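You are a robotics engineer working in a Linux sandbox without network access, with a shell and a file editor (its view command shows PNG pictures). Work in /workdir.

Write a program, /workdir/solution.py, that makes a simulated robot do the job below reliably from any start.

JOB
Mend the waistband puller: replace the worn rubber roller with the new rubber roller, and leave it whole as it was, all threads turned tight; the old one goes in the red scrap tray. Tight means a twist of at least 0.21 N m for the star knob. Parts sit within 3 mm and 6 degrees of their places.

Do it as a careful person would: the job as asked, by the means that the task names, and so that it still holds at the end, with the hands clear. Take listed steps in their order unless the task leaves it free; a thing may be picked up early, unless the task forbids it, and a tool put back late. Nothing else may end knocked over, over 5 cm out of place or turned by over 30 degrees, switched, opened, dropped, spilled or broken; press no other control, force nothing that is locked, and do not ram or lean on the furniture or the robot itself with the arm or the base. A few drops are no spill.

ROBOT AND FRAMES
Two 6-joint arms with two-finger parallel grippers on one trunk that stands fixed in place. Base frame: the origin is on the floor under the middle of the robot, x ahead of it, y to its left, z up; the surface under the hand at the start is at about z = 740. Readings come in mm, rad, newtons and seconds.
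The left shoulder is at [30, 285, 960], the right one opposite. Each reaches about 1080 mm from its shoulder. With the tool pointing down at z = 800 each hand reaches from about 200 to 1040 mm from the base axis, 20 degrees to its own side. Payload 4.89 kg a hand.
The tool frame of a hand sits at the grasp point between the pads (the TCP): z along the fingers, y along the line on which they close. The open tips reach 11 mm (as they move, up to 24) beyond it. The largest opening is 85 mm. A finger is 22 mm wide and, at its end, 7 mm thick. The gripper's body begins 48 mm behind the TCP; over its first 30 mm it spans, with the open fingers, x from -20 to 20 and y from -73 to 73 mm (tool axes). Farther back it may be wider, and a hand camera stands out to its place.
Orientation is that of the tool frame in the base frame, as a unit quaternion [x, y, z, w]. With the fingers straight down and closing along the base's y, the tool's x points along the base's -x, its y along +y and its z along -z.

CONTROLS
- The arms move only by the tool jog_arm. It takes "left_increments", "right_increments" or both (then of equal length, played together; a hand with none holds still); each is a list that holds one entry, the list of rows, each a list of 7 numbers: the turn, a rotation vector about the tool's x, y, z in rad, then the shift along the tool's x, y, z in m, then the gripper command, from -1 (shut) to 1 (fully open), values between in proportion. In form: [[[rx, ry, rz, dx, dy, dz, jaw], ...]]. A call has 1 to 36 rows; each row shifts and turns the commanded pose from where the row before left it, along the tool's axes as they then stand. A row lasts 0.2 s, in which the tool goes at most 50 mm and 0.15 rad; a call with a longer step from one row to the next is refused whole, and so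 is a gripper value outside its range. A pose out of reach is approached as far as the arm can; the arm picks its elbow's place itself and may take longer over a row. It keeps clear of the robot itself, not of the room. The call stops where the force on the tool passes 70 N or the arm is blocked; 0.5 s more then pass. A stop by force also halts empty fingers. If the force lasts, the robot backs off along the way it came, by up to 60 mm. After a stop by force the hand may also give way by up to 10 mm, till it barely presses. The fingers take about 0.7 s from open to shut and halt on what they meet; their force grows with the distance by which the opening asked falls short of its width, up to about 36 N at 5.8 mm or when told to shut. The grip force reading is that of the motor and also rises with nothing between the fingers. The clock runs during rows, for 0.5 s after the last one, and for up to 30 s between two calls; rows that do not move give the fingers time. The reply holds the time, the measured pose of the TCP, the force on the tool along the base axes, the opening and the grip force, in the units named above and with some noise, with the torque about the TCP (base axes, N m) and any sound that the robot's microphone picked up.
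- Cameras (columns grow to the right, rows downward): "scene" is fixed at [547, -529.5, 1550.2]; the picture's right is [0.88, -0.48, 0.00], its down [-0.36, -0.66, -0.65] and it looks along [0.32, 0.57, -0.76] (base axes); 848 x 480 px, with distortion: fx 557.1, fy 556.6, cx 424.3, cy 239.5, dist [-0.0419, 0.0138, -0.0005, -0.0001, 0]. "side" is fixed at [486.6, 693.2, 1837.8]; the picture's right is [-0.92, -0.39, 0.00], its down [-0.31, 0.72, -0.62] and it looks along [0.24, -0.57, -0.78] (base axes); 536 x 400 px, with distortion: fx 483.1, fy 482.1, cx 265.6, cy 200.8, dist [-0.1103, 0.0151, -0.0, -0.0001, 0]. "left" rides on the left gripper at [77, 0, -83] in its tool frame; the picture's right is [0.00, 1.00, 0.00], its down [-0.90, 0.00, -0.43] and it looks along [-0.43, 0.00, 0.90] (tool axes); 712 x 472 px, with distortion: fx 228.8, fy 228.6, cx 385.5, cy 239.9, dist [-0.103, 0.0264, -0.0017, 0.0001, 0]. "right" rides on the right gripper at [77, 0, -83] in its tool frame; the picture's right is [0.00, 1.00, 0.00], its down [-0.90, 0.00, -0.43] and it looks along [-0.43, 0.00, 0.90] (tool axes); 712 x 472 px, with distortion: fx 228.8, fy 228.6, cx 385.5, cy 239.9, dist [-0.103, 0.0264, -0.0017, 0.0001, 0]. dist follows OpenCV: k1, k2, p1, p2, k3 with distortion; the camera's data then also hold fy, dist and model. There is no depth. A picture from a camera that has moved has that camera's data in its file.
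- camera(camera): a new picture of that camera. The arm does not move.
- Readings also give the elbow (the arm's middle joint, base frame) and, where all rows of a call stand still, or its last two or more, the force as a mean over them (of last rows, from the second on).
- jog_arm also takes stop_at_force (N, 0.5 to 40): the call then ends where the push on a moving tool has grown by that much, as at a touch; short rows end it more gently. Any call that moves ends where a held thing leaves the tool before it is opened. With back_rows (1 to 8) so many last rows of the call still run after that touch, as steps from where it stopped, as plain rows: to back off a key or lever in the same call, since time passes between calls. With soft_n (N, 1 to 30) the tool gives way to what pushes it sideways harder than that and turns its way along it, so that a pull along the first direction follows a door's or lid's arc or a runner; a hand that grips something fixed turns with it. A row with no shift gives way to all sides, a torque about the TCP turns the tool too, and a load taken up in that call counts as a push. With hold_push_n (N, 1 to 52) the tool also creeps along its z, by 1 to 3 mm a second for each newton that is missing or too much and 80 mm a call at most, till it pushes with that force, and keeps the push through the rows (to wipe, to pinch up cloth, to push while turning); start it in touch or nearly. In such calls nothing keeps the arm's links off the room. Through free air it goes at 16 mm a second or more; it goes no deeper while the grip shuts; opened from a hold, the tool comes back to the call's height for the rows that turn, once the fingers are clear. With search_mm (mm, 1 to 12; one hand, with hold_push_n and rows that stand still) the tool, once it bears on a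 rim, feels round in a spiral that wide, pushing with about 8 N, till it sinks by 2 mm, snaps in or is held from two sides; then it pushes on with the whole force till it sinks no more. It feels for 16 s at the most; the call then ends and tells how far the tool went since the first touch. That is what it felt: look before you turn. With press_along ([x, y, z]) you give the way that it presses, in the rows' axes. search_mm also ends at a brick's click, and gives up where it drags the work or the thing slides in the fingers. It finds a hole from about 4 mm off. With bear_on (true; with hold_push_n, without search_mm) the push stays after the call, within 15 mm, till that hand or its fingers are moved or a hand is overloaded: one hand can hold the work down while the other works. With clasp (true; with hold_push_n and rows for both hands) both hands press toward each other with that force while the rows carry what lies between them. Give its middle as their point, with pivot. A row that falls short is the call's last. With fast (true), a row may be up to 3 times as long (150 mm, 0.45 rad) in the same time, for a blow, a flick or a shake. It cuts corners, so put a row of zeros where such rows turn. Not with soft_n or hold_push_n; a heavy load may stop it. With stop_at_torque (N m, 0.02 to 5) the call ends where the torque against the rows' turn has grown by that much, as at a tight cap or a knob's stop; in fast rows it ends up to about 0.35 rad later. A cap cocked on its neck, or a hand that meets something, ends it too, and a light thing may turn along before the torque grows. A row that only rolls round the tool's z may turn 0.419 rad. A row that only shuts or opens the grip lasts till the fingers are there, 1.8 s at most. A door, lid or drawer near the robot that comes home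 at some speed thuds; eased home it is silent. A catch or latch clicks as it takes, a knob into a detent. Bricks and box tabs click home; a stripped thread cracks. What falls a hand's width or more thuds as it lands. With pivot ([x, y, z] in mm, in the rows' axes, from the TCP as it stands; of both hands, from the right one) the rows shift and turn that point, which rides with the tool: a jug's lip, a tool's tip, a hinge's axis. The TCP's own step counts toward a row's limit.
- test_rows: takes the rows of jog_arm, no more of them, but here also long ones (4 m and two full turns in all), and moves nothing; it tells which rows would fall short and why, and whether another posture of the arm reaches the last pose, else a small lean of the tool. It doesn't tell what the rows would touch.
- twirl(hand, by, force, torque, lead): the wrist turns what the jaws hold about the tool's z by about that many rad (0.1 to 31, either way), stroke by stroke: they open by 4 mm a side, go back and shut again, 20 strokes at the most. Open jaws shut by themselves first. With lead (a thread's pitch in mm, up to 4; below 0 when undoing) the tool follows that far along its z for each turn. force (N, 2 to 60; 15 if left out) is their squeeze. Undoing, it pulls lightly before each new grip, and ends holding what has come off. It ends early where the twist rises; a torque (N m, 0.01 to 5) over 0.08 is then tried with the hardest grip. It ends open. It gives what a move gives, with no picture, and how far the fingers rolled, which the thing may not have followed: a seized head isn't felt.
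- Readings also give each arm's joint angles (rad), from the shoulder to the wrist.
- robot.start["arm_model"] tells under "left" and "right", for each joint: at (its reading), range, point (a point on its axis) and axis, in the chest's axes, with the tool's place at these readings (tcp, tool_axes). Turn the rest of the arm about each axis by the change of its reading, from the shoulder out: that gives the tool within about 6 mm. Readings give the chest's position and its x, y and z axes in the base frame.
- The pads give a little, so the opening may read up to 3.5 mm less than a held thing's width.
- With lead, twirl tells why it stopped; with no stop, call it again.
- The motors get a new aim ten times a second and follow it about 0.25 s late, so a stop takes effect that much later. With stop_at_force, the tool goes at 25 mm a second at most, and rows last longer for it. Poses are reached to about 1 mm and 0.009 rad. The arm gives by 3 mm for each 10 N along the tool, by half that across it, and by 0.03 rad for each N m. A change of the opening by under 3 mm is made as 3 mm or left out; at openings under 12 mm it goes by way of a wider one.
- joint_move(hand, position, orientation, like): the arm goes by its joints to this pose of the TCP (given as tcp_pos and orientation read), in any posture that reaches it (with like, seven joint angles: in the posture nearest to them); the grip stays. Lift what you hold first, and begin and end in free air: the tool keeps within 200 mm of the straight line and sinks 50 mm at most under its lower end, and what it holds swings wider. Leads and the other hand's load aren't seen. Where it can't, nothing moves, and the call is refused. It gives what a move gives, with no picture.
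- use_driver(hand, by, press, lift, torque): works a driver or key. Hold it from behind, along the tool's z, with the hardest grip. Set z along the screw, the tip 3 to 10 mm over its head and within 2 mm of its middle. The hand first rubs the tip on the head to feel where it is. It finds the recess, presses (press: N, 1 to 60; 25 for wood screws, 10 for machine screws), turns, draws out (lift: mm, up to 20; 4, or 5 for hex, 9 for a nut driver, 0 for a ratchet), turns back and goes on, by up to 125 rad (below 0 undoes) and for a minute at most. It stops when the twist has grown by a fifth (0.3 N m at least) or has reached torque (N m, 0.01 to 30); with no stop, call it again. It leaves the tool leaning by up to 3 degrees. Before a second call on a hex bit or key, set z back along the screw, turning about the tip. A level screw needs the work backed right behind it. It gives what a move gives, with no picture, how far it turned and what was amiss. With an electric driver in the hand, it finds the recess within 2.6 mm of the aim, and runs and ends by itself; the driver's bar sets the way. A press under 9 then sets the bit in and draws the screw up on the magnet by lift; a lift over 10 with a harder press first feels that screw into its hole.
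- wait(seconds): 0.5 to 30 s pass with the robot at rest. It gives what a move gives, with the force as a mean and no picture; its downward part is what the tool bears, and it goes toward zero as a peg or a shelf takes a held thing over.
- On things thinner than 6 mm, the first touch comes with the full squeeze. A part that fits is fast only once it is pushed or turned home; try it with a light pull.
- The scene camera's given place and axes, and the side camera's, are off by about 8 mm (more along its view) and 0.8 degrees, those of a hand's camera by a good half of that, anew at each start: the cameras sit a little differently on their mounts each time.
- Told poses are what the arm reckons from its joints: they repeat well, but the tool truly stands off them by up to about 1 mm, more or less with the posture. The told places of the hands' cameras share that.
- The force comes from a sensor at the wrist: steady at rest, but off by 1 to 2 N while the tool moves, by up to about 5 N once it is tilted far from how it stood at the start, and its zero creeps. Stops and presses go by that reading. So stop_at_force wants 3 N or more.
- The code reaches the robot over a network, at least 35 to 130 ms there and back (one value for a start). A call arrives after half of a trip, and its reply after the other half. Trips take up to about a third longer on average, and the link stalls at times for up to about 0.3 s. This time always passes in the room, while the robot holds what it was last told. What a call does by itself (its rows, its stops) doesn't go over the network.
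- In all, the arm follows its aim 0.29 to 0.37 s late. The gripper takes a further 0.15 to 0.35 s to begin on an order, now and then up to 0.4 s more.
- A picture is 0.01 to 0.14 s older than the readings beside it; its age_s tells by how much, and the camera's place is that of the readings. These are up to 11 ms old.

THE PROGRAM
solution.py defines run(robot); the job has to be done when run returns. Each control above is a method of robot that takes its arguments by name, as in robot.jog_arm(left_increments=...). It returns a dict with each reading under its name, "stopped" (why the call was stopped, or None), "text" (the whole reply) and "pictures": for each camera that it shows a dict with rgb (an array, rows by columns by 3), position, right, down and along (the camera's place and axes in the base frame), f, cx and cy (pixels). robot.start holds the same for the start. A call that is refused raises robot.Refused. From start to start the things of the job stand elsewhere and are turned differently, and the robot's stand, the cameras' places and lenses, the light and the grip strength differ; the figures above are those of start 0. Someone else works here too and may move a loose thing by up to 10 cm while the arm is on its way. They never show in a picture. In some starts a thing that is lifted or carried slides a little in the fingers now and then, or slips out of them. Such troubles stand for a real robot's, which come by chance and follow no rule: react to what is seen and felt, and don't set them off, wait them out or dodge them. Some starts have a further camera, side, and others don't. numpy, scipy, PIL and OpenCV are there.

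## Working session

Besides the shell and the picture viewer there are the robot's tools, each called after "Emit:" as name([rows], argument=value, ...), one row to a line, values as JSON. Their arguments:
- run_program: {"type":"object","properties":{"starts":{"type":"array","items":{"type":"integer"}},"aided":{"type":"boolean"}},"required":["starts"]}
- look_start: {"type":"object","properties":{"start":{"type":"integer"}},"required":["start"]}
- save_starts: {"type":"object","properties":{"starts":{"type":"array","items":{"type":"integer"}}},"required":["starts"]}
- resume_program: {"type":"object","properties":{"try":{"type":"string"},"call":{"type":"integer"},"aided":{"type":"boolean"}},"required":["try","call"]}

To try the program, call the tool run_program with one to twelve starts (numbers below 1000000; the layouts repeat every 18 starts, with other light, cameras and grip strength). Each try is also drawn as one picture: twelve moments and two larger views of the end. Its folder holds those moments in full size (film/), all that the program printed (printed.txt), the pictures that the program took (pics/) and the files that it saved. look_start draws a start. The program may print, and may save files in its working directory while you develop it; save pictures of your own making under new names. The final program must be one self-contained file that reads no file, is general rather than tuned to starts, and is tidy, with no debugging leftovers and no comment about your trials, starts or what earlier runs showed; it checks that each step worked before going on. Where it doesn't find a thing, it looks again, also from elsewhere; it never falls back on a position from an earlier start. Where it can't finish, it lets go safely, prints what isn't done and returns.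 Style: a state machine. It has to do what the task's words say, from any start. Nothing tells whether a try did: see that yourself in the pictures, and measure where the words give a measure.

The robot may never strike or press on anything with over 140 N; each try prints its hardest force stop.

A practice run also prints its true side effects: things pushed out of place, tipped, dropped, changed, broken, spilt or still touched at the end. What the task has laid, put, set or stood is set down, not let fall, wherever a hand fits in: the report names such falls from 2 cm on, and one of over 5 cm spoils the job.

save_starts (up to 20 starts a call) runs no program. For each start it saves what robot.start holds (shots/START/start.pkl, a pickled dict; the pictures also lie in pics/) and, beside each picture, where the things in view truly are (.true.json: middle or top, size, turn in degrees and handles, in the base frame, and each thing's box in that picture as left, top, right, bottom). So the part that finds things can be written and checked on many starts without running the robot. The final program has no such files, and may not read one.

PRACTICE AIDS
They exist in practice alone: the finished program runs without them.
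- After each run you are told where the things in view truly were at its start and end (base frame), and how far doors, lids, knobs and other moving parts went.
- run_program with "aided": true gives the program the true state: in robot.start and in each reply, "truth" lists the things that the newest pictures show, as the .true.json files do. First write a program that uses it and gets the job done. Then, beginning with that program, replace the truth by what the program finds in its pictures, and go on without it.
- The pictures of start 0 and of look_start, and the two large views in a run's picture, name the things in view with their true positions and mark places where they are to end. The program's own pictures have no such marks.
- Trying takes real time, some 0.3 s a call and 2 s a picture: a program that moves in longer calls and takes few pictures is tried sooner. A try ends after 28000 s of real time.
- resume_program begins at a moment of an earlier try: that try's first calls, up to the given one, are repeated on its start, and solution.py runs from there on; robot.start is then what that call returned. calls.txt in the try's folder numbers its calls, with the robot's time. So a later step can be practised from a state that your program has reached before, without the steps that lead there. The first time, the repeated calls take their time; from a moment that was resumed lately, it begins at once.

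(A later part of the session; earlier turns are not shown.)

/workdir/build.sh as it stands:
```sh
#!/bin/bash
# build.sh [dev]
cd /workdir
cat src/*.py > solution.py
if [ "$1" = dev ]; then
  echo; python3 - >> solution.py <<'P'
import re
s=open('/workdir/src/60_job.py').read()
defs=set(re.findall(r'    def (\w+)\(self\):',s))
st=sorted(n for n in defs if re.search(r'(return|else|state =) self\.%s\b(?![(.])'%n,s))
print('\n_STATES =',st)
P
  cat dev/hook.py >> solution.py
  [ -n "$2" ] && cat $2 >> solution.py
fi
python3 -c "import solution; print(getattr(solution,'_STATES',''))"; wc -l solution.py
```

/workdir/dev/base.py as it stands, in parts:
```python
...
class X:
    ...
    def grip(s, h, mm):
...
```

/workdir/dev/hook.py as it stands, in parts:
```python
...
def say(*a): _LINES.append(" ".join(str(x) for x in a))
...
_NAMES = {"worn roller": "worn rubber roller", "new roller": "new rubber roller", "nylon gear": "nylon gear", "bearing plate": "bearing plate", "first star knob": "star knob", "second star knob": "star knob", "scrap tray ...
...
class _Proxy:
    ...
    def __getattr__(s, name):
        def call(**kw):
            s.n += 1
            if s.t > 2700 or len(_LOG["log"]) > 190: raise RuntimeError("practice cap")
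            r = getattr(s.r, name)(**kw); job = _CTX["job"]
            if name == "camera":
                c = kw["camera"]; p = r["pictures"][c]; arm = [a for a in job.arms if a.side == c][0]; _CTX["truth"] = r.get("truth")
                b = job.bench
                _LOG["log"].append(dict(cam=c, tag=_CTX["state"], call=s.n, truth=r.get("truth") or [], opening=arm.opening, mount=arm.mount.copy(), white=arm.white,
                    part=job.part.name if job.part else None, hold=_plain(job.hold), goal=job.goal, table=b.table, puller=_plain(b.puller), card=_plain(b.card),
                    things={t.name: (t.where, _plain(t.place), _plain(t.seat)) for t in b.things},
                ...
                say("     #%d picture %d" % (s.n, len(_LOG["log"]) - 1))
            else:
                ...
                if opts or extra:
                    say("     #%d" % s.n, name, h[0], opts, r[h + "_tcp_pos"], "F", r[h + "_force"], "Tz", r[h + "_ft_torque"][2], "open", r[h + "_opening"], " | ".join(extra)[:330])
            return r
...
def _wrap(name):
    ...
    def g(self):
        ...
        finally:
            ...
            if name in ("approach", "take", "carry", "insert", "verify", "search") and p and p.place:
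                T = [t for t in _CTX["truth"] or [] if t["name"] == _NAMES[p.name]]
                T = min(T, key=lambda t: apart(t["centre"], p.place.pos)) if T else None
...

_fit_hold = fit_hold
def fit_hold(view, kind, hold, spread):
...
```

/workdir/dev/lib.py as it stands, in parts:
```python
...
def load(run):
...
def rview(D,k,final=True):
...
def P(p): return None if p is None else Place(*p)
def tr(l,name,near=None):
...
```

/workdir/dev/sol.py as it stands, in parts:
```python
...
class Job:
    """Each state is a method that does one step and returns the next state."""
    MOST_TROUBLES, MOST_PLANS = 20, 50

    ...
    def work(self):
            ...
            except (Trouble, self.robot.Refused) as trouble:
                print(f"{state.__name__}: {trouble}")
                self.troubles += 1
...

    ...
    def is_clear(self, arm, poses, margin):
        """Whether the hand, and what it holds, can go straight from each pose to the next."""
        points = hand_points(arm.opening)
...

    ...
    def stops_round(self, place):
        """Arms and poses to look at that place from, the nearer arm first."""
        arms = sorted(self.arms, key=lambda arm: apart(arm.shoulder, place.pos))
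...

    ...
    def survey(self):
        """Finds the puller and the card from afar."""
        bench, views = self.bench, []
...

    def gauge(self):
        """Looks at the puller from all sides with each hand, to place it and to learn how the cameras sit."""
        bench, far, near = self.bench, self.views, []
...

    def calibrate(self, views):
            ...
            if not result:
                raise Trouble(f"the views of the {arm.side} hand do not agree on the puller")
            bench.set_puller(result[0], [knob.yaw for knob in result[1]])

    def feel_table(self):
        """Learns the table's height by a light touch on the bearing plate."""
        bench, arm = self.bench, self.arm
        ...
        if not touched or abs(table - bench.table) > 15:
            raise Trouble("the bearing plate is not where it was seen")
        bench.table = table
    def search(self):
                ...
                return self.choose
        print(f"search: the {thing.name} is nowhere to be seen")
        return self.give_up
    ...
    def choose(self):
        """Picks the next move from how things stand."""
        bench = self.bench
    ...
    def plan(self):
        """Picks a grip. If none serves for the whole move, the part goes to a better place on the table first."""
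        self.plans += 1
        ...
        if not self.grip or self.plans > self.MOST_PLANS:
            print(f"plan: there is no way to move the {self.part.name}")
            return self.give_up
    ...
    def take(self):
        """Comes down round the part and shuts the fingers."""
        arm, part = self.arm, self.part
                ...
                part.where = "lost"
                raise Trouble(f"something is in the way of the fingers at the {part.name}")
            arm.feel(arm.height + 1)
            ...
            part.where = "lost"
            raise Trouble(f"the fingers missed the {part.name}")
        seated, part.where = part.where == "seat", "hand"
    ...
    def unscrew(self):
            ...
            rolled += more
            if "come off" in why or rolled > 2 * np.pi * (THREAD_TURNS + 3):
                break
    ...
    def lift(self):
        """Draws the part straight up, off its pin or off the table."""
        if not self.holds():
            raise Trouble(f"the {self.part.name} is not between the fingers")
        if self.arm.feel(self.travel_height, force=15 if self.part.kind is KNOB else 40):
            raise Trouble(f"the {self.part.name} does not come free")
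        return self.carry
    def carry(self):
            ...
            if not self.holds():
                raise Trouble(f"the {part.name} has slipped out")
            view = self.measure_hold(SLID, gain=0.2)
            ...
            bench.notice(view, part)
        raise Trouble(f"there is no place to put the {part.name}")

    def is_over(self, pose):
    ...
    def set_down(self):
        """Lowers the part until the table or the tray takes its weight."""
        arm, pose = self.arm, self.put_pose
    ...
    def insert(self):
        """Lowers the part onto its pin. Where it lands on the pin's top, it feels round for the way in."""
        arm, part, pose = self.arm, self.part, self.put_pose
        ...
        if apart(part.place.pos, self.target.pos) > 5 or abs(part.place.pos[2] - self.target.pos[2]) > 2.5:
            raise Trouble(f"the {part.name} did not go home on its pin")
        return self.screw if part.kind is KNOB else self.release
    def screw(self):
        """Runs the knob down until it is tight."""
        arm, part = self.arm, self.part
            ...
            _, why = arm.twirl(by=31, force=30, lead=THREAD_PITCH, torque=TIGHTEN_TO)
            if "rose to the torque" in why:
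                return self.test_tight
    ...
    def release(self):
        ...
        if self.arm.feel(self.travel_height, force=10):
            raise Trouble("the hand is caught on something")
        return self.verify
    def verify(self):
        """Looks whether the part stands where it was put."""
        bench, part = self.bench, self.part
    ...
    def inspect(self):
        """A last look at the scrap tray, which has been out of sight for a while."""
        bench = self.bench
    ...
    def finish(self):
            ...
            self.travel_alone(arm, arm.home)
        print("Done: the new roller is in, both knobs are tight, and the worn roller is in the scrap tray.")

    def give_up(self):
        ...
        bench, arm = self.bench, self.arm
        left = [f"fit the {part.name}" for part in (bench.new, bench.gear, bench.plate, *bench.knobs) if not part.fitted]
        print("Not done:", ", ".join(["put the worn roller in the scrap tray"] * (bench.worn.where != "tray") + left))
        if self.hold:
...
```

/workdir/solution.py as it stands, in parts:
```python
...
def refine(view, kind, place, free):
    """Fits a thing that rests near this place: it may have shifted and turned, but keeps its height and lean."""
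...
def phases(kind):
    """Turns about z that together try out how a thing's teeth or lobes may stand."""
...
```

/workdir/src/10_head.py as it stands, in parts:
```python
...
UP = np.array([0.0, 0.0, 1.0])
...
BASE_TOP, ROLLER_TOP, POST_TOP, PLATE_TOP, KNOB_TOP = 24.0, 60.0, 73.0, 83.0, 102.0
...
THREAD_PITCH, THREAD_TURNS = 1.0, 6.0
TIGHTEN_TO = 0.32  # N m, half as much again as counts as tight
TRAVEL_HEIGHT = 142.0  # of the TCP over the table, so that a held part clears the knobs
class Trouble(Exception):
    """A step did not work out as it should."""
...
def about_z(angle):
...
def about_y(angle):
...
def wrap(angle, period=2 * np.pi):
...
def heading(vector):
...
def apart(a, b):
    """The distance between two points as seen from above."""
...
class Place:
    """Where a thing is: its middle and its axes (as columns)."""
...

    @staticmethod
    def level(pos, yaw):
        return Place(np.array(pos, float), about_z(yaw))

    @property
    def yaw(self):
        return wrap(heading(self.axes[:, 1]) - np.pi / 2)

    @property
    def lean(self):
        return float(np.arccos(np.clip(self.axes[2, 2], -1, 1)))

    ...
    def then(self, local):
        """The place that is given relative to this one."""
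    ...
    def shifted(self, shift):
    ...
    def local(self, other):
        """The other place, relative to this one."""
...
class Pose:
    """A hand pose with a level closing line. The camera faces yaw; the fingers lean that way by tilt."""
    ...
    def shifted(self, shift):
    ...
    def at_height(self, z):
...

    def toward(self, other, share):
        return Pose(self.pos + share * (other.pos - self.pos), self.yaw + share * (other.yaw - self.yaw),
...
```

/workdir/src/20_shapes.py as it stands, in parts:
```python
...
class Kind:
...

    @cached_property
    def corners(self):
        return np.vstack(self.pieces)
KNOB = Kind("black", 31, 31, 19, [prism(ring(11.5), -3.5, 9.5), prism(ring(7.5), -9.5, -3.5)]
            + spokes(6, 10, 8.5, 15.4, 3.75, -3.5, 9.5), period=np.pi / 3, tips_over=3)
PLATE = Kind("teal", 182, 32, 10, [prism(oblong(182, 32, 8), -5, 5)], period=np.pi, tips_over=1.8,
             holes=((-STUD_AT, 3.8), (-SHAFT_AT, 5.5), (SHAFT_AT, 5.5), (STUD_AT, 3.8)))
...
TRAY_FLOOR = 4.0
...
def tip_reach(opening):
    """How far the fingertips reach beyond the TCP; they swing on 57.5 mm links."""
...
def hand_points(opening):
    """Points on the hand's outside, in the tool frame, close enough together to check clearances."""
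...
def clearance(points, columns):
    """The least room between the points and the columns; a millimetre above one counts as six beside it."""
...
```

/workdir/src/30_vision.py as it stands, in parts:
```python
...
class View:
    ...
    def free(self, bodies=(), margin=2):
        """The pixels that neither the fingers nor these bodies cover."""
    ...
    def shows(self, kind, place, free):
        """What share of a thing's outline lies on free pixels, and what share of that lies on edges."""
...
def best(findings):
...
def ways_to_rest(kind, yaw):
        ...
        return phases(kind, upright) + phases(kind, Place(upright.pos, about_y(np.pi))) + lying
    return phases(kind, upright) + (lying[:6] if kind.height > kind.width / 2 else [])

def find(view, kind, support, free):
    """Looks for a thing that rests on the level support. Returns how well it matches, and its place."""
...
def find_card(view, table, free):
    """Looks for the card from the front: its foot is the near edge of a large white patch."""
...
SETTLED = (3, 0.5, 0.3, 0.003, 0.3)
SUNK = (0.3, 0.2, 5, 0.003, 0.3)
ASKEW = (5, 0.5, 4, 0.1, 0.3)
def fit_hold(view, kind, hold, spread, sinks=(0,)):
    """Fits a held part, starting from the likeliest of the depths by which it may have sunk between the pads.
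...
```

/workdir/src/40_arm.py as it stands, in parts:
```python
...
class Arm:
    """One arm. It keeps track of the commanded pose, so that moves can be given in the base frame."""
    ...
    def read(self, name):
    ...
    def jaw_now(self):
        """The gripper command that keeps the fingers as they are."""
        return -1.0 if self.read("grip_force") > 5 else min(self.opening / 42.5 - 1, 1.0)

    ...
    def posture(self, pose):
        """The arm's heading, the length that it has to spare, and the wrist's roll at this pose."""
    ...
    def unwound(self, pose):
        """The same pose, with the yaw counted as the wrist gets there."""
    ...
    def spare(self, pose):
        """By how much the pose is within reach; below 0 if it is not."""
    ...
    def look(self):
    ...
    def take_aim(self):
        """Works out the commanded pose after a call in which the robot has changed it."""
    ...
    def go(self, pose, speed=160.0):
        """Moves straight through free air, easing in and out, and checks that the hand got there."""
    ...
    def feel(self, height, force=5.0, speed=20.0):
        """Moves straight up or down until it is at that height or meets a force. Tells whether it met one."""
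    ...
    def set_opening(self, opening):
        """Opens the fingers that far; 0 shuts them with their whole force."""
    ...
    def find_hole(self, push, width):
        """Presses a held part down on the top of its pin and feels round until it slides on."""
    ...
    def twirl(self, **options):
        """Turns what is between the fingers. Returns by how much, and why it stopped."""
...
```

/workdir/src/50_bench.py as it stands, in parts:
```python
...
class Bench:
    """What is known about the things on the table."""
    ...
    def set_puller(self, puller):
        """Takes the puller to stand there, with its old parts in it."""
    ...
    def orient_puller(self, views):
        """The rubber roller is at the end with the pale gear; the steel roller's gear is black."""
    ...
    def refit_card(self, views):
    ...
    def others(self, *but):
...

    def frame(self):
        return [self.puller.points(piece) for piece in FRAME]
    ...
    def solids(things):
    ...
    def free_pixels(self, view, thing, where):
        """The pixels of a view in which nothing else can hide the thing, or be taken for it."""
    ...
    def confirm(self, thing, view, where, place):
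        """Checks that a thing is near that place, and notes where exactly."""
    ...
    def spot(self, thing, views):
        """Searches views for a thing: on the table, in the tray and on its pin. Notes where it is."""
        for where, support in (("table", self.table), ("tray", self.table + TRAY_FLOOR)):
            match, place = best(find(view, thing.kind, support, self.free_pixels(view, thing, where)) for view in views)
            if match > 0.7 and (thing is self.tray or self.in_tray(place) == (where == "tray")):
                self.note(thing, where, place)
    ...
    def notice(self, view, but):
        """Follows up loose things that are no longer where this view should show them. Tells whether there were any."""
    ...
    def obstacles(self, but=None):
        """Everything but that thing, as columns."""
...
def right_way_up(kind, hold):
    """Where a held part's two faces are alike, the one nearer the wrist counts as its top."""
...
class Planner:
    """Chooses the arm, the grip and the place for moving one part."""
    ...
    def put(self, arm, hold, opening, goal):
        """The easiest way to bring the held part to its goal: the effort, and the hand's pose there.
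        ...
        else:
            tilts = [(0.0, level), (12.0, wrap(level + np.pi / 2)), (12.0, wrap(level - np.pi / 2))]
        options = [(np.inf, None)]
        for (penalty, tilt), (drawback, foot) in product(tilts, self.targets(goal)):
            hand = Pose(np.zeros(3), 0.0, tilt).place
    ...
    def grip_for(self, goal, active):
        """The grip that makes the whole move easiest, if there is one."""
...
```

```bash
cd /workdir && python3 - <<'E'
def sub(f,a,b):
    s=open(f).read(); assert s.count(a)==1,(f,a,s.count(a)); open(f,'w').write(s.replace(a,b))
sub('src/50_bench.py','''        else:
            tilts = [(0.0, level), (12.0, wrap(level + np.pi / 2)), (12.0, wrap(level - np.pi / 2))]
''','''        else:
            tilts = [(0.0, level)] + [(12.0, wrap(level + side * np.pi / 2)) for side in (-1, 1) if self.kind.can_lie]
''')
sub('src/20_shapes.py','''    @cached_property
    def corners''','''    @property
    def can_lie(self):
        """Whether it stays on its side."""
        return self.height > self.width / 2

    @cached_property
    def corners''')
sub('src/30_vision.py','(lying[:6] if kind.height > kind.width / 2 else [])','(lying[:6] if kind.can_lie else [])')
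E
cat > src/60_job.py <<'E'
# ------------------------------------------------------------------------------- the state machine

class Job:
    """Each state is a method that does one step and returns the next state."""
    MOST_STEPS, MOST_TROUBLES = 450, 20

    def __init__(self, robot):
        self.robot, self.bench = robot, Bench()
        self.arms = [Arm(robot, "left"), Arm(robot, "right")]
        self.arm = self.arms[0]
        self.far_views = []                       # from the survey
        self.part = self.goal = self.grip = None  # the move in hand
        self.hold = None                          # the part's place in the tool frame
        self.put_pose = None                      # the hand's pose when the part is at its goal
        self.doubted = None                       # where a part was not made out from above
        self.troubles = self.misses = 0
        self.inspected = False

    def work(self):
        state, steps = self.survey, 0
        while state:
            steps += 1
            if steps > self.MOST_STEPS or self.troubles > self.MOST_TROUBLES:
                state = self.give_up
            try:
                state = state()
            except (Trouble, self.robot.Refused) as trouble:
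                print(f"{state.__name__}: {trouble}")
                self.troubles += 1
                state = None if state == self.give_up else self.recover

    # ---- getting about

    @property
    def travel_height(self):
        return self.bench.table + TRAVEL_HEIGHT

    def is_clear(self, arm, poses, margin):
        """Whether the hand, and what it holds, can go straight from each pose to the next."""
        points = hand_points(round(arm.opening))
        if self.hold and arm is self.arm:
            points = np.vstack([points, self.hold.points(self.part.kind.corners)])
        columns = self.bench.obstacles()
        poses = [arm.unwound(pose) for pose in poses]
        for start, end in zip(poses, poses[1:]):
            count = int(np.linalg.norm(end.pos - start.pos) / 15 + abs(end.yaw - start.yaw) / 0.15) + 2
            for pose in (start.toward(end, share) for share in np.linspace(0, 1, count)):
                if arm.posture(pose)[1] < 0 or clearance(pose.place.points(points), columns) < margin:
                    return False
        return True

    def travel(self, arm, pose):
        """Brings a hand to a pose over the table, with the other arm out of the way."""
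        for other in self.arms:
            if other is not arm and apart(other.aim.pos, other.home.pos) > 5:
                self.travel_alone(other, other.home)
        self.travel_alone(arm, pose)

    def travel_alone(self, arm, pose):
        """Goes straight, or else draws back first so as to get round the card."""
        start = arm.pose
        routes = [[pose]] + [[start.shifted((-back, 0, 0)), pose.shifted((-back, 0, 0)), pose]
                             for back in (50, 100, 180)]
        clear = (route for margin in (20, 8, 2) for route in routes
                 if not self.bench.puller or self.is_clear(arm, [start] + route, margin))
        for step in next(clear, routes[-1]):
            arm.go(step)

    def lookouts(self):
        """Arms and poses from which the hands' cameras take in the whole table."""
        return [(arm, Pose(np.array([x, y * arm.sign, self.bench.table + z]), yaw * arm.sign, tilt))
                for x, y, z, yaw, tilt in ((560, 170, 290, 0, 0.5), (600, 60, 330, 0, 0.3), (620, 330, 280, -0.5, 0.3),
                                           (680, 330, 280, 0.7, 0.2), (560, 170, 280, 0, 0))
                for arm in self.arms]

    def poses_round(self, arm, point):
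        """Poses from which a hand's camera sees that point from four sides; other ones after each trouble."""
        swing, change = heading(point - arm.shoulder), 0.35 * ((self.troubles + 1) % 3 - 1)
        for side, height in ((0, 175), (-1.45, 190), (1.45, 190), (2.7 * arm.sign, 210)):
            yaw = swing + side + (change if abs(side) < 2 else 0.0)
            for back in range(50, 260, 10):
                pose = Pose(point - about_z(swing)[:, 0] * back + about_z(yaw)[:, 0] * 40, yaw)
                pose = pose.at_height(self.bench.table + height)
                if arm.spare(pose) > 15 and self.is_clear(arm, [pose, pose], 30):
                    yield pose
                    break

    def stops_round(self, place):
        """Arms and poses to look at that place from, the nearer arm first."""
        arms = sorted(self.arms, key=lambda arm: apart(arm.shoulder, place.pos))
        return [(arm, pose) for arm in arms for pose in self.poses_round(arm, place.pos)]

    def look_from(self, arm, pose):
        self.travel(arm, pose)
        self.arm = arm
        arm.set_opening(85)
        return arm.look()

    # ---- finding things

    def survey(self):
        """Finds the puller and the card from afar."""
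        bench, views = self.bench, []
        for arm, pose in self.lookouts():
            arm.go(pose)
            views.append(arm.look())
            if len(views) % 2:
                continue
            match, plate = best(find(view, PLATE, bench.table + POST_TOP, view.free()) for view in views)
            if match > 0.5:
                bench.set_puller(Place.level((*plate.pos[:2], bench.table), plate.yaw))
                hidden = bench.solids(bench.others()) + bench.frame()
                match, card = best(find_card(view, bench.table, view.free(hidden)) for view in views)
                bench.card = card if match > 0.4 else None
            if bench.card:
                break
            for other in self.arms:
                other.go(other.home)
        if not bench.puller:
            print("survey: the puller is nowhere to be seen")
            return self.give_up
        self.far_views = views
        return self.gauge

    def gauge(self):
        """Looks at the puller from all sides with each hand, to place it and to learn how the cameras sit."""
        bench, views = self.bench, list(self.far_views)
        for arm in sorted(self.arms, key=lambda arm: -apart(arm.shoulder, bench.puller.pos)):
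            views += [self.look_from(arm, pose) for pose in self.poses_round(arm, bench.puller.pos)]
        self.calibrate(views)
        self.feel_table()
        self.calibrate(views)
        bench.orient_puller(views)
        if bench.card:
            bench.refit_card(views)
        bench.overviews = self.far_views
        for thing in (bench.tray, bench.new):
            bench.spot(thing, views)
        return self.choose

    def calibrate(self, views):
        bench = self.bench
        for arm in sorted(self.arms, key=lambda arm: arm is self.arm):
            guess = Place.level((*bench.puller.pos[:2], bench.table), bench.puller.yaw)
            puller = calibrate([view for view in views if view.arm is arm], guess)
            if not puller:
                raise Trouble(f"the views of the {arm.side} hand do not agree on the puller")
            bench.set_puller(puller)

    def feel_table(self):
        """Learns the table's height by a light touch on the bearing plate."""
        bench, arm = self.bench, self.arm
        poses = [Pose(bench.puller.points((along, 0, TRAVEL_HEIGHT)), bench.puller.yaw + side)
                 for along in (-44, 44) for side in (-np.pi / 2, np.pi / 2)]
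        pose = max(poses, key=lambda pose: min(arm.spare(pose), 20) - abs(arm.posture(pose)[2]))
        self.travel(arm, pose)
        arm.set_opening(0)
        touched = arm.feel(bench.table + PLATE_TOP + tip_reach(0) - 15, force=4, speed=12)
        table = arm.height - tip_reach(0) - PLATE_TOP
        arm.go(pose)
        if not touched or abs(table - bench.table) > 15:
            raise Trouble("the bearing plate is not where it was seen")
        bench.table = table

    def search(self):
        """Looks for what is lost: round where it was last, round the puller, and over the whole table."""
        bench = self.bench
        thing = next(thing for thing in bench.things if thing.where == "lost")
        stops = [stop for place in (thing.place, bench.puller) if place for stop in self.stops_round(place)]
        for arm, pose in stops[:4] + self.lookouts()[:2] + stops[4:] + self.lookouts()[2:]:
            if bench.spot(thing, [self.look_from(arm, pose)]):
                return self.choose
        print(f"search: the {thing.name} is nowhere to be seen")
        return self.give_up

    # ---- deciding

    def choose(self):
        """Picks the next move from how things stand."""
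        bench = self.bench
        if any(thing.where == "lost" for thing in bench.things):
            return self.search
        if bench.worn.where == "seat":
            from_the_top = (*bench.knobs, bench.plate, bench.gear, bench.worn)
            self.part = next(part for part in from_the_top if part.where == "seat")
            self.goal = "tray" if self.part is bench.worn else "table"
        elif bench.worn.where != "tray":
            self.part, self.goal = bench.worn, "tray"
        else:
            self.part, self.goal = next(iter(bench.unfitted()), None), "seat"
        self.misses = 0
        return self.plan if self.part else self.finish if self.inspected else self.inspect

    def plan(self):
        """Picks a grip. If none serves for the whole move, the part goes to a better place on the table first."""
        planner = Planner(self.bench, self.arms, self.part)
        self.grip = planner.grip_for(self.goal, self.arm)
        if not self.grip and self.goal != "table":
            self.goal = "table"
            self.grip = planner.grip_for(self.goal, self.arm)
        if not self.grip:
            print(f"plan: there is no way to move the {self.part.name}")
            return self.give_up
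        return self.approach

    # ---- moving a part

    def approach(self):
        """Brings the hand over the part and looks whether it is still there, unless a search has just shown so."""
        bench, part = self.bench, self.part
        expected, doubted, self.doubted = part.place, self.doubted, None
        view = self.look_from(self.grip.arm, self.grip.pose(part).at_height(self.travel_height))
        found_again = doubted and apart(doubted.pos, expected.pos) < 4
        if not bench.confirm(part, view, part.where, expected) and not found_again:
            part.where, self.doubted = "lost", expected
            bench.spot(part, [view])
            return self.choose
        twist = wrap(part.place.yaw - expected.yaw, np.pi) if part.kind is PLATE or part.place.is_lying else 0.0
        if bench.notice(view, part) or apart(part.place.pos, expected.pos) > 4 or abs(twist) > 0.08:
            return self.choose
        self.grip = replace(self.grip, yaw=self.grip.yaw + twist)
        return self.take

    def take(self):
        """Comes down round the part and shuts the fingers."""
        arm, part = self.arm, self.part
        pose, seated = self.grip.pose(part), part.where == "seat"
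        part.where = "lost"
        arm.set_opening(self.grip.opening)
        arm.go(pose.at_height(self.travel_height - 5))
        if arm.feel(pose.pos[2]):
            if arm.height > pose.pos[2] + 3:
                raise Trouble(f"something is in the way of the fingers at the {part.name}")
            arm.feel(arm.height + 1)
        arm.set_opening(0)
        if not self.holds():
            raise Trouble(f"the fingers missed the {part.name}")
        part.where = "hand"
        self.settle_hold()
        if seated and not part.gauge:
            for same in (part, self.bench.new) if part is self.bench.worn else (part,):
                same.seat, same.gauge = Place.level((*part.place.pos[:2], part.seat.pos[2]), part.place.yaw), arm
        if seated and part.kind is KNOB:
            return self.screw if self.goal == "seat" else self.unscrew
        return self.lift

    def holds(self):
        return self.arm.read("grip_force") > 10 and abs(self.arm.opening - self.part.kind.width) < 6

    def settle_hold(self):
        """Looks how a part sits that was just gripped; the pads have drawn it into their middle and square to them."""
        part, place = self.part, self.part.place
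        if part.kind is PLATE or place.is_lying:
            place = Place(place.pos, about_z(wrap(self.arm.aim.yaw - place.yaw, np.pi)) @ place.axes)
        hold = self.arm.place.local(place)
        self.hold = right_way_up(part.kind, Place(hold.pos * (1, 0, 1), hold.axes))
        view = self.arm.look()
        sharp, hold = fit_hold(view, part.kind, self.hold, SETTLED)
        if sharp > 0.5:
            self.hold = hold
        part.place = view.tool.then(self.hold)

    def track_hold(self, view):
        """Looks whether the part has slid between the pads. Tells whether it could be made out."""
        kind = self.part.kind
        _, sharp = view.shows(kind, view.tool.then(self.hold), view.free(margin=3))
        for spread in (SUNK, ASKEW):
            if sharp < 0.8:
                sharper, hold = fit_hold(view, kind, self.hold, spread, sinks=range(-6, 25, 2))
                if sharper > max(sharp + 0.2, 0.55):
                    sharp, self.hold = sharper, hold
        self.part.place = view.tool.then(self.hold)
        return sharp > 0.35

    def unscrew(self):
        arm, rolled, why = self.arm, 0.0, ""
        for _ in range(8):
            if "come off" not in why and rolled < 2 * np.pi * (THREAD_TURNS + 3):
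                more, why = arm.twirl(by=-31, force=30, lead=-THREAD_PITCH)
                rolled += more
        arm.set_opening(0)
        return self.lift

    def lift(self):
        """Draws the part straight up, off its pin or off the table."""
        if not self.holds():
            raise Trouble(f"the {self.part.name} is not between the fingers")
        if self.arm.feel(self.travel_height, force=15 if self.part.kind is KNOB else 40):
            raise Trouble(f"the {self.part.name} does not come free")
        return self.carry

    def carry(self):
        """Brings the part over its goal, and works out the hand's pose there from how it then sits in the fingers."""
        bench, arm, part, looked = self.bench, self.arm, self.part, False
        for _ in range(6):
            if not self.holds():
                raise Trouble(f"the {part.name} has slipped out")
            _, self.put_pose = Planner(bench, self.arms, part).put(arm, self.hold, self.grip.opening, self.goal)
            if not self.put_pose:
                self.goal = "table"
            elif looked and arm.pose.is_over(self.put_pose):
                return self.insert if self.goal == "seat" else self.set_down
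            else:
                self.travel(arm, self.put_pose.at_height(self.travel_height))
                looked = self.holds()
                if looked:
                    self.look_ahead()
        raise Trouble(f"there is no place to put the {part.name}")

    def look_ahead(self):
        """Checks the hold and the goal. If either is in doubt, the part goes on the table for now."""
        bench, tray, view = self.bench, self.bench.tray, self.arm.look()
        if not self.track_hold(view) and self.goal == "seat":
            self.goal = "table"
        if self.goal == "tray" and not (bench.confirm(tray, view, "table", tray.place) or bench.spot(tray, [view])):
            tray.where, self.goal = "lost", "table"
        bench.notice(view, tray if self.goal == "tray" else None)

    def set_down(self):
        """Lowers the part until the table or the tray takes its weight."""
        arm, pose = self.arm, self.put_pose
        arm.go(pose.at_height(self.travel_height - 5))
        touched = arm.feel(pose.pos[2] - 10, force=4)
        if not self.holds():
            raise Trouble(f"the {self.part.name} has slipped out")
        if arm.height > pose.pos[2] + 4:
            self.track_hold(arm.look())
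            foot = self.part.place.points(self.part.kind.corners)[:, 2].min()
            if foot > self.bench.table + TRAY_FLOOR + 4:
                self.bench.blocked.append(self.part.place.pos)
                raise Trouble(f"something is in the way under the {self.part.name}")
        if not touched:
            raise Trouble(f"there is nothing under the {self.part.name}")
        return self.release

    def insert(self):
        """Lowers the part onto its pin. Where it lands on the pin's top, it feels round for the way in."""
        arm, part = self.arm, self.part
        goal = self.put_pose.place.then(self.hold)
        arm.go(self.put_pose.shifted(UP * (part.pin_top + 10 - goal.pos[2] + part.kind.height / 2)), speed=50)
        for push in (10, 14, 25, None):
            arm.feel(self.put_pose.pos[2] - 3, force=6)
            if not self.holds():
                raise Trouble(f"the {part.name} has slipped out")
            self.track_hold(arm.look())
            if apart(part.place.pos, goal.pos) < 5 and abs(part.place.pos[2] - goal.pos[2]) < 2.2:
                return self.screw if part.kind is KNOB else self.release
            if push:
                arm.find_hole(push, 4)
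        raise Trouble(f"the {part.name} did not go home on its pin")

    def screw(self):
        """Runs the knob down until it is tight."""
        for _ in range(6):
            _, why = self.arm.twirl(by=31, force=30, lead=THREAD_PITCH, torque=TIGHTEN_TO)
            if "rose to the torque" in why:
                return self.test_tight
        raise Trouble(f"the {self.part.name} does not draw tight")

    def test_tight(self):
        """Tries the knob once more: it has to bear the twist without turning, and to be down on the plate."""
        rolled, why = self.arm.twirl(by=31, force=30, lead=THREAD_PITCH, torque=TIGHTEN_TO)
        if rolled > 0.5 or "rose to the torque" not in why:
            return self.screw
        self.track_hold(self.arm.look())
        if self.part.place.pos[2] > self.part.seat.pos[2] + 3.5:
            print(f"test_tight: the {self.part.name} has jammed on its way down")
            return self.unscrew
        return self.release

    def release(self):
        arm, part = self.arm, self.part
        part.where, part.place, self.hold = "lost", arm.place.then(self.hold), None
        arm.set_opening(self.grip.opening)
        arm.take_aim()
        if arm.feel(self.travel_height, force=10):
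            raise Trouble("the hand is caught on something")
        return self.verify

    def verify(self):
        """Looks whether the part stands where it was put."""
        bench, part = self.bench, self.part
        self.arm.set_opening(85)
        view = self.arm.look()
        expected = part.seat if self.goal == "seat" else bench.resting(part, self.goal)
        if not bench.confirm(part, view, self.goal, expected):
            bench.spot(part, [view])
        part.fitted = self.goal == part.where == "seat"
        return self.choose

    # ---- when something is amiss, and at the end

    def recover(self):
        """Frees the hand. A part that it still holds is tried once more, then put on the table, and at last let go."""
        for arm in self.arms:
            arm.take_aim()
        if not self.bench.overviews:
            return self.gauge if self.far_views else self.survey
        if self.hold:
            self.misses += 1
            if self.misses < 4 and self.holds() and not self.arm.feel(self.travel_height, force=15):
                self.goal = self.goal if self.misses < 2 else "table"
                return self.carry
        self.let_go()
        return self.choose

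    def let_go(self):
        """Sets what the hand holds down on whatever is under it, and lifts the hand clear."""
        arm, part = self.arm, self.part
        if self.hold:
            if self.holds():
                arm.feel(self.bench.table, force=4)
            part.where, part.place, self.hold = "lost", arm.place.then(self.hold), None
        if self.grip and arm.opening < self.grip.opening:
            arm.set_opening(self.grip.opening)
        if arm.height < self.travel_height - 1:
            arm.feel(self.travel_height, force=15)

    def inspect(self):
        """A last look at the scrap tray, which has been out of sight for a while."""
        bench = self.bench
        view = self.look_from(*(self.stops_round(bench.tray.place) + self.lookouts())[0])
        for thing in (bench.tray, bench.worn):
            if not bench.confirm(thing, view, thing.where, thing.place):
                thing.where = "lost"
        self.inspected = True
        return self.choose

    def finish(self):
        for arm in self.arms:
            self.travel_alone(arm, arm.home)
        print("Done: the new roller is in, both knobs are tight, and the worn roller is in the scrap tray.")

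    def give_up(self):
        """Says what is left, lets go safely and draws the arms back."""
        left = [f"fit the {part.name}" for part in self.bench.unfitted()]
        if self.bench.worn.where != "tray":
            left.insert(0, "put the worn roller in the scrap tray")
        print("Not done:", ", ".join(left) or "the last check")
        self.let_go()
        for arm in self.arms:
            self.travel_alone(arm, arm.home)


def run(robot):
    Job(robot).work()
E
python3 - <<'E'
def sub(f,a,b):
    s=open(f).read(); assert s.count(a)==1,(f,a,s.count(a)); open(f,'w').write(s.replace(a,b))
sub('src/10_head.py','''    def toward(self, other, share):''','''    def is_over(self, other):
        """Whether this pose is much like the other, but for its height."""
        return (apart(self.pos, other.pos) < 12 and abs(wrap(self.yaw - other.yaw)) < 0.3
                and abs(self.tilt - other.tilt) < 0.1)

    def toward(self, other, share):''')
sub('src/50_bench.py','''    def frame(self):''','''    def unfitted(self):
        """The parts that have yet to go in, from the bottom up."""
        return [part for part in (self.new, self.gear, self.plate, *self.knobs) if not part.fitted]

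    def frame(self):''')
sub('src/50_bench.py','''    @staticmethod
    def note(''','''    def support(self, where):
        return self.table + (TRAY_FLOOR if where == "tray" else 0.0)

    def resting(self, thing, where):
        """How a thing that was let go on the table or in the tray comes to rest."""
        place, quarter = thing.place, np.pi / 2
        yaw = place.yaw
        tilt = quarter * round(np.arctan2(place.axes[:, 2] @ about_z(yaw)[:, 0], place.axes[2, 2]) / quarter)
        rest = Place(place.pos, about_z(yaw) @ about_y(tilt))
        tall = thing.kind.width if rest.is_lying else thing.kind.height
        return rest.shifted(UP * (self.support(where) + tall / 2 - place.pos[2]))

    @staticmethod
    def note(''')
sub('src/50_bench.py','''        for where, support in (("table", self.table), ("tray", self.table + TRAY_FLOOR)):
            match, place = best(find(view, thing.kind, support, self.free_pixels(view, thing, where)) for view in views)
''','''        for where in ("table", "tray"):
            match, place = best(find(view, thing.kind, self.support(where), self.free_pixels(view, thing, where))
                                for view in views)
''')
E
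```

```text
(no output)
```

```bash
cd /workdir && python3 - <<'E'
def sub(f,a,b):
    s=open(f).read(); assert s.count(a)==1,(f,a,s.count(a)); open(f,'w').write(s.replace(a,b))
J='src/60_job.py'
sub(J,'''        arm, rolled, why = self.arm, 0.0, ""
        for _ in range(8):
            if "come off" not in why and rolled < 2 * np.pi * (THREAD_TURNS + 3):
                more, why = arm.twirl(by=-31, force=30, lead=-THREAD_PITCH)
                rolled += more
''','''        """Runs the knob off its stud; lifting it then shows whether it is free."""
        arm, rolled = self.arm, 0.0
        for _ in range(8):
            more, why = arm.twirl(by=-31, force=30, lead=-THREAD_PITCH)
            rolled += more
            if "come off" in why or rolled > 2 * np.pi * (THREAD_TURNS + 3):
                break
''')
sub(J,'''            print(f"test_tight: the {self.part.name} has jammed on its way down")
''','''            print(f"test_tight: the {self.part.name} has jammed on its way down")
            self.troubles += 1
''')
s=open('dev/hook.py').read()
s=s[:s.index('_fit_hold = fit_hold')]+'''def _hold_spy(name):
    f = getattr(Job, name)
    def g(self, *a):
        old = self.hold; t0 = time.process_time(); r = f(self, *a); view = _CTX["view"]
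        T = [t for t in _CTX["truth"] or [] if t["name"] == _NAMES[self.part.name] and "centre" in t]
        T = min(T, key=lambda t: apart(t["centre"], view.tool.pos)) if T else None
        say("     hold", "kept" if self.hold is old else "NEW", self.hold.pos, "lean %.1f" % np.degrees(view.tool.then(self.hold).lean), "sharp %.2f" % view.shows(self.part.kind, view.tool.then(self.hold), view.free(margin=3))[1],
            "true", T and (view.tool.local(Place(np.array(T["centre"]), np.eye(3))).pos, T["tilt"]), "cpu %.1f" % (time.process_time() - t0))
        return r
    setattr(Job, name, g)
_hold_spy("settle_hold"); _hold_spy("track_hold")
_look = Arm.look
def _l(self):
    _CTX["view"] = v = _look(self); return v
Arm.look = _l
'''
s=s.replace('''if t["name"] == _NAMES[p.name]]''','''if t["name"] == _NAMES[p.name] and "centre" in t]''')
s=s.replace('''" | ".join(extra)[:330])''','''" | ".join(extra).replace("the force on the tool changed by as much as was asked; the commanded pose now lies on the row's line, as far along as the tool got", "touch")[:330])''')
open('dev/hook.py','w').write(s)
E
./build.sh dev; python3 -m pyflakes solution.py 2>/dev/null | head; cat > dev/t14.py <<'E'
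# offline: confirm / hold tracking on logged pictures
from lib import *
TN={'first star knob':'star knob','second star knob':'star knob','worn roller':'worn rubber roller','new roller':'new rubber roller'}
def bench_of(l):
    b=Bench(); b.table=l['table']; b.set_puller(P(l['puller'])); b.card=P(l['card'])
    for t in b.things:
        w,p,s=l['things'][t.name]; t.where={'loose':'table'}.get(w,w); t.place=P(p); t.seat=P(s)
    return b
if __name__=='__main__':
  for run in sys.argv[1:]:
    D=load(run); out=[]; seen={}
    for k,l in enumerate(D['log'][:80]):
        if l['tag'] not in('approach','verify','carry','insert'): continue
        key=(l['tag'],l['part'],l['goal']); seen[key]=seen.get(key,0)+1
        if seen[key]>2: continue
        v=rview(D,k); b=bench_of(l); part=[t for t in b.things if t.name==l['part']][0]; t=tr(l,TN.get(part.name,part.name),part.place.pos)
        if l['tag'] in('approach','verify'):
            w=part.where if l['tag']=='approach' else l['goal']; pl=part.seat if w=='seat' else part.place
            free=b.free_pixels(v,part,w); m,p=best(refine(v,part.kind,s,free) for s in phases(part.kind,pl))
            out.append('%s%s:%d/%.1f'%(part.name[0],w[0].upper(),100*m,apart(p.pos,t['centre'])))
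        else:
            j=types.SimpleNamespace(part=part,hold=P(l['hold'])); old=j.hold; ok=Job.track_hold(j,v); e=part.place.pos-t['centre']
            if j.hold is not old or not ok or np.linalg.norm(e)>1.8: out.append('\n   %d %s %s %s err %s lean %.0f\n'%(k,part.name,ok,(j.hold.pos-old.pos).round(1),e.round(1),np.degrees(part.place.lean)))
    print(run,' '.join(out))
E
time python3 dev/t14.py 014_start{1,3,5,7,8,9,10}
```

```text
['approach', 'carry', 'choose', 'finish', 'gauge', 'give_up', 'insert', 'inspect', 'lift', 'plan', 'recover', 'release', 'screw', 'search', 'set_down', 'survey', 'take', 'test_tight', 'unscrew', 'verify']
1596 solution.py
014_start1 fS:96/0.4 
   13 first star knob True [-0.1 -0.  -2.7] err [ 0.1 -0.3  0.5] lean 0

014_start3 fS:97/0.5 
   13 first star knob True [0. 0. 0.] err [-1.1 -0.5  1.7] lean 0
 fT:91/0.1 sS:95/0.3 
   18 second star knob True [0. 0. 0.] err [-0.8  0.2  1.6] lean 0
 sT:95/0.6 bS:94/0.5 
   22 bearing plate True [0.  0.  2.9] err [ 0.4 -0.2  0.1] lean 0
 bT:88/0.2 nS:71/0.5 nT:97/1.0 wS:99/0.4 wT:96/0.3 nT:97/0.6 
   34 new roller True [ 3.3  0.  12.6] err [ 0.1 -0.5  0.4] lean 1
 
   35 new roller True [ 3.1 -0.1 11.6] err [ 0.1 -0.8  0.1] lean 0
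 
   36 new roller True [ 3.3  0.1 11.4] err [-0.1 -0.8  0.4] lean 0
 nS:100/1.0 nT:97/1.0 nS:71/0.7 bT:88/0.6 
   47 bearing plate True [0.3 0.1 4. ] err [ 0.4  0.3 -0.2] lean 1
 bS:94/0.3 fT:93/0.1 
   51 first star knob True [0. 0. 0.] err [110.8 156.5 116.9] lean 0
 fS:96/0.4 fS:96/0.5 sT:93/0.3 sS:96/0.4 sS:96/0.2
014_start5 fS:97/0.5 fT:95/1.3 sS:97/0.4 sT:94/0.3 bS:96/0.9 
   22 bearing plate True [ 0.  -0.   3.2] err [ 0.9 -0.   0.8] lean 0
 bT:86/0.9 nS:98/0.6 nT:98/1.2 wS:99/0.7 wT:95/0.7 nT:84/0.5 nS:99/0.5 nT:98/0.9 nS:93/0.7 bT:86/1.1 bS:96/0.1 fT:96/1.1 fS:96/0.6 fS:97/0.6 sT:96/0.5 sS:95/0.7 sS:96/0.6
014_start7 fS:97/0.4 fT:93/0.1 sS:97/0.8 sT:95/0.8 bS:88/0.2 bT:82/0.6 nS:69/0.7 nT:99/1.3 wS:96/0.6 wS:98/0.4
014_start8 fS:97/0.5 
   13 first star knob True [0. 0. 0.] err [-2.1 -0.5  1.3] lean 0
 fT:98/0.3 sS:97/0.6 sT:97/0.4 bS:97/0.4 bT:93/0.9 nS:98/0.3 nT:99/0.5 wS:93/0.9 wS:93/1.1
014_start9 fS:97/0.3 fT:98/0.7 sS:97/0.5 
   18 second star knob True [0. 0. 0.] err [-0.6  0.4  2. ] lean 1
 sT:96/0.7 bS:98/0.0 bT:96/1.0 nS:98/0.6 nT:97/0.8 wS:95/0.6 wT:99/1.2 nT:96/0.8 nS:100/0.8 nT:97/0.7 nS:84/0.7 bT:96/0.7 bS:98/0.9 fT:97/0.9 
   49 first star knob True [0. 0. 0.] err [109.9  97.9 115. ] lean 0
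 fS:97/0.4 fS:97/0.5 sT:98/0.7
014_start10 fS:96/0.0 fT:96/0.3 sS:95/0.2 
   18 second star knob True [0. 0. 0.] err [-1.   0.2  1.5] lean 1
 sT:95/0.6 bS:97/0.5 bT:96/0.9 nS:97/0.9 nT:97/0.9 wS:82/0.8 wS:80/0.9 wS:98/1.0 wT:96/0.8 wT:98/0.3 nT:98/0.6 nS:98/0.5 nT:98/0.9 nS:84/1.8 bT:96/0.9 bS:96/0.4 fT:96/0.3 fS:95/0.0 fS:96/0.5
real	0m21.935s
user	0m21.566s
sys	0m0.540s
```

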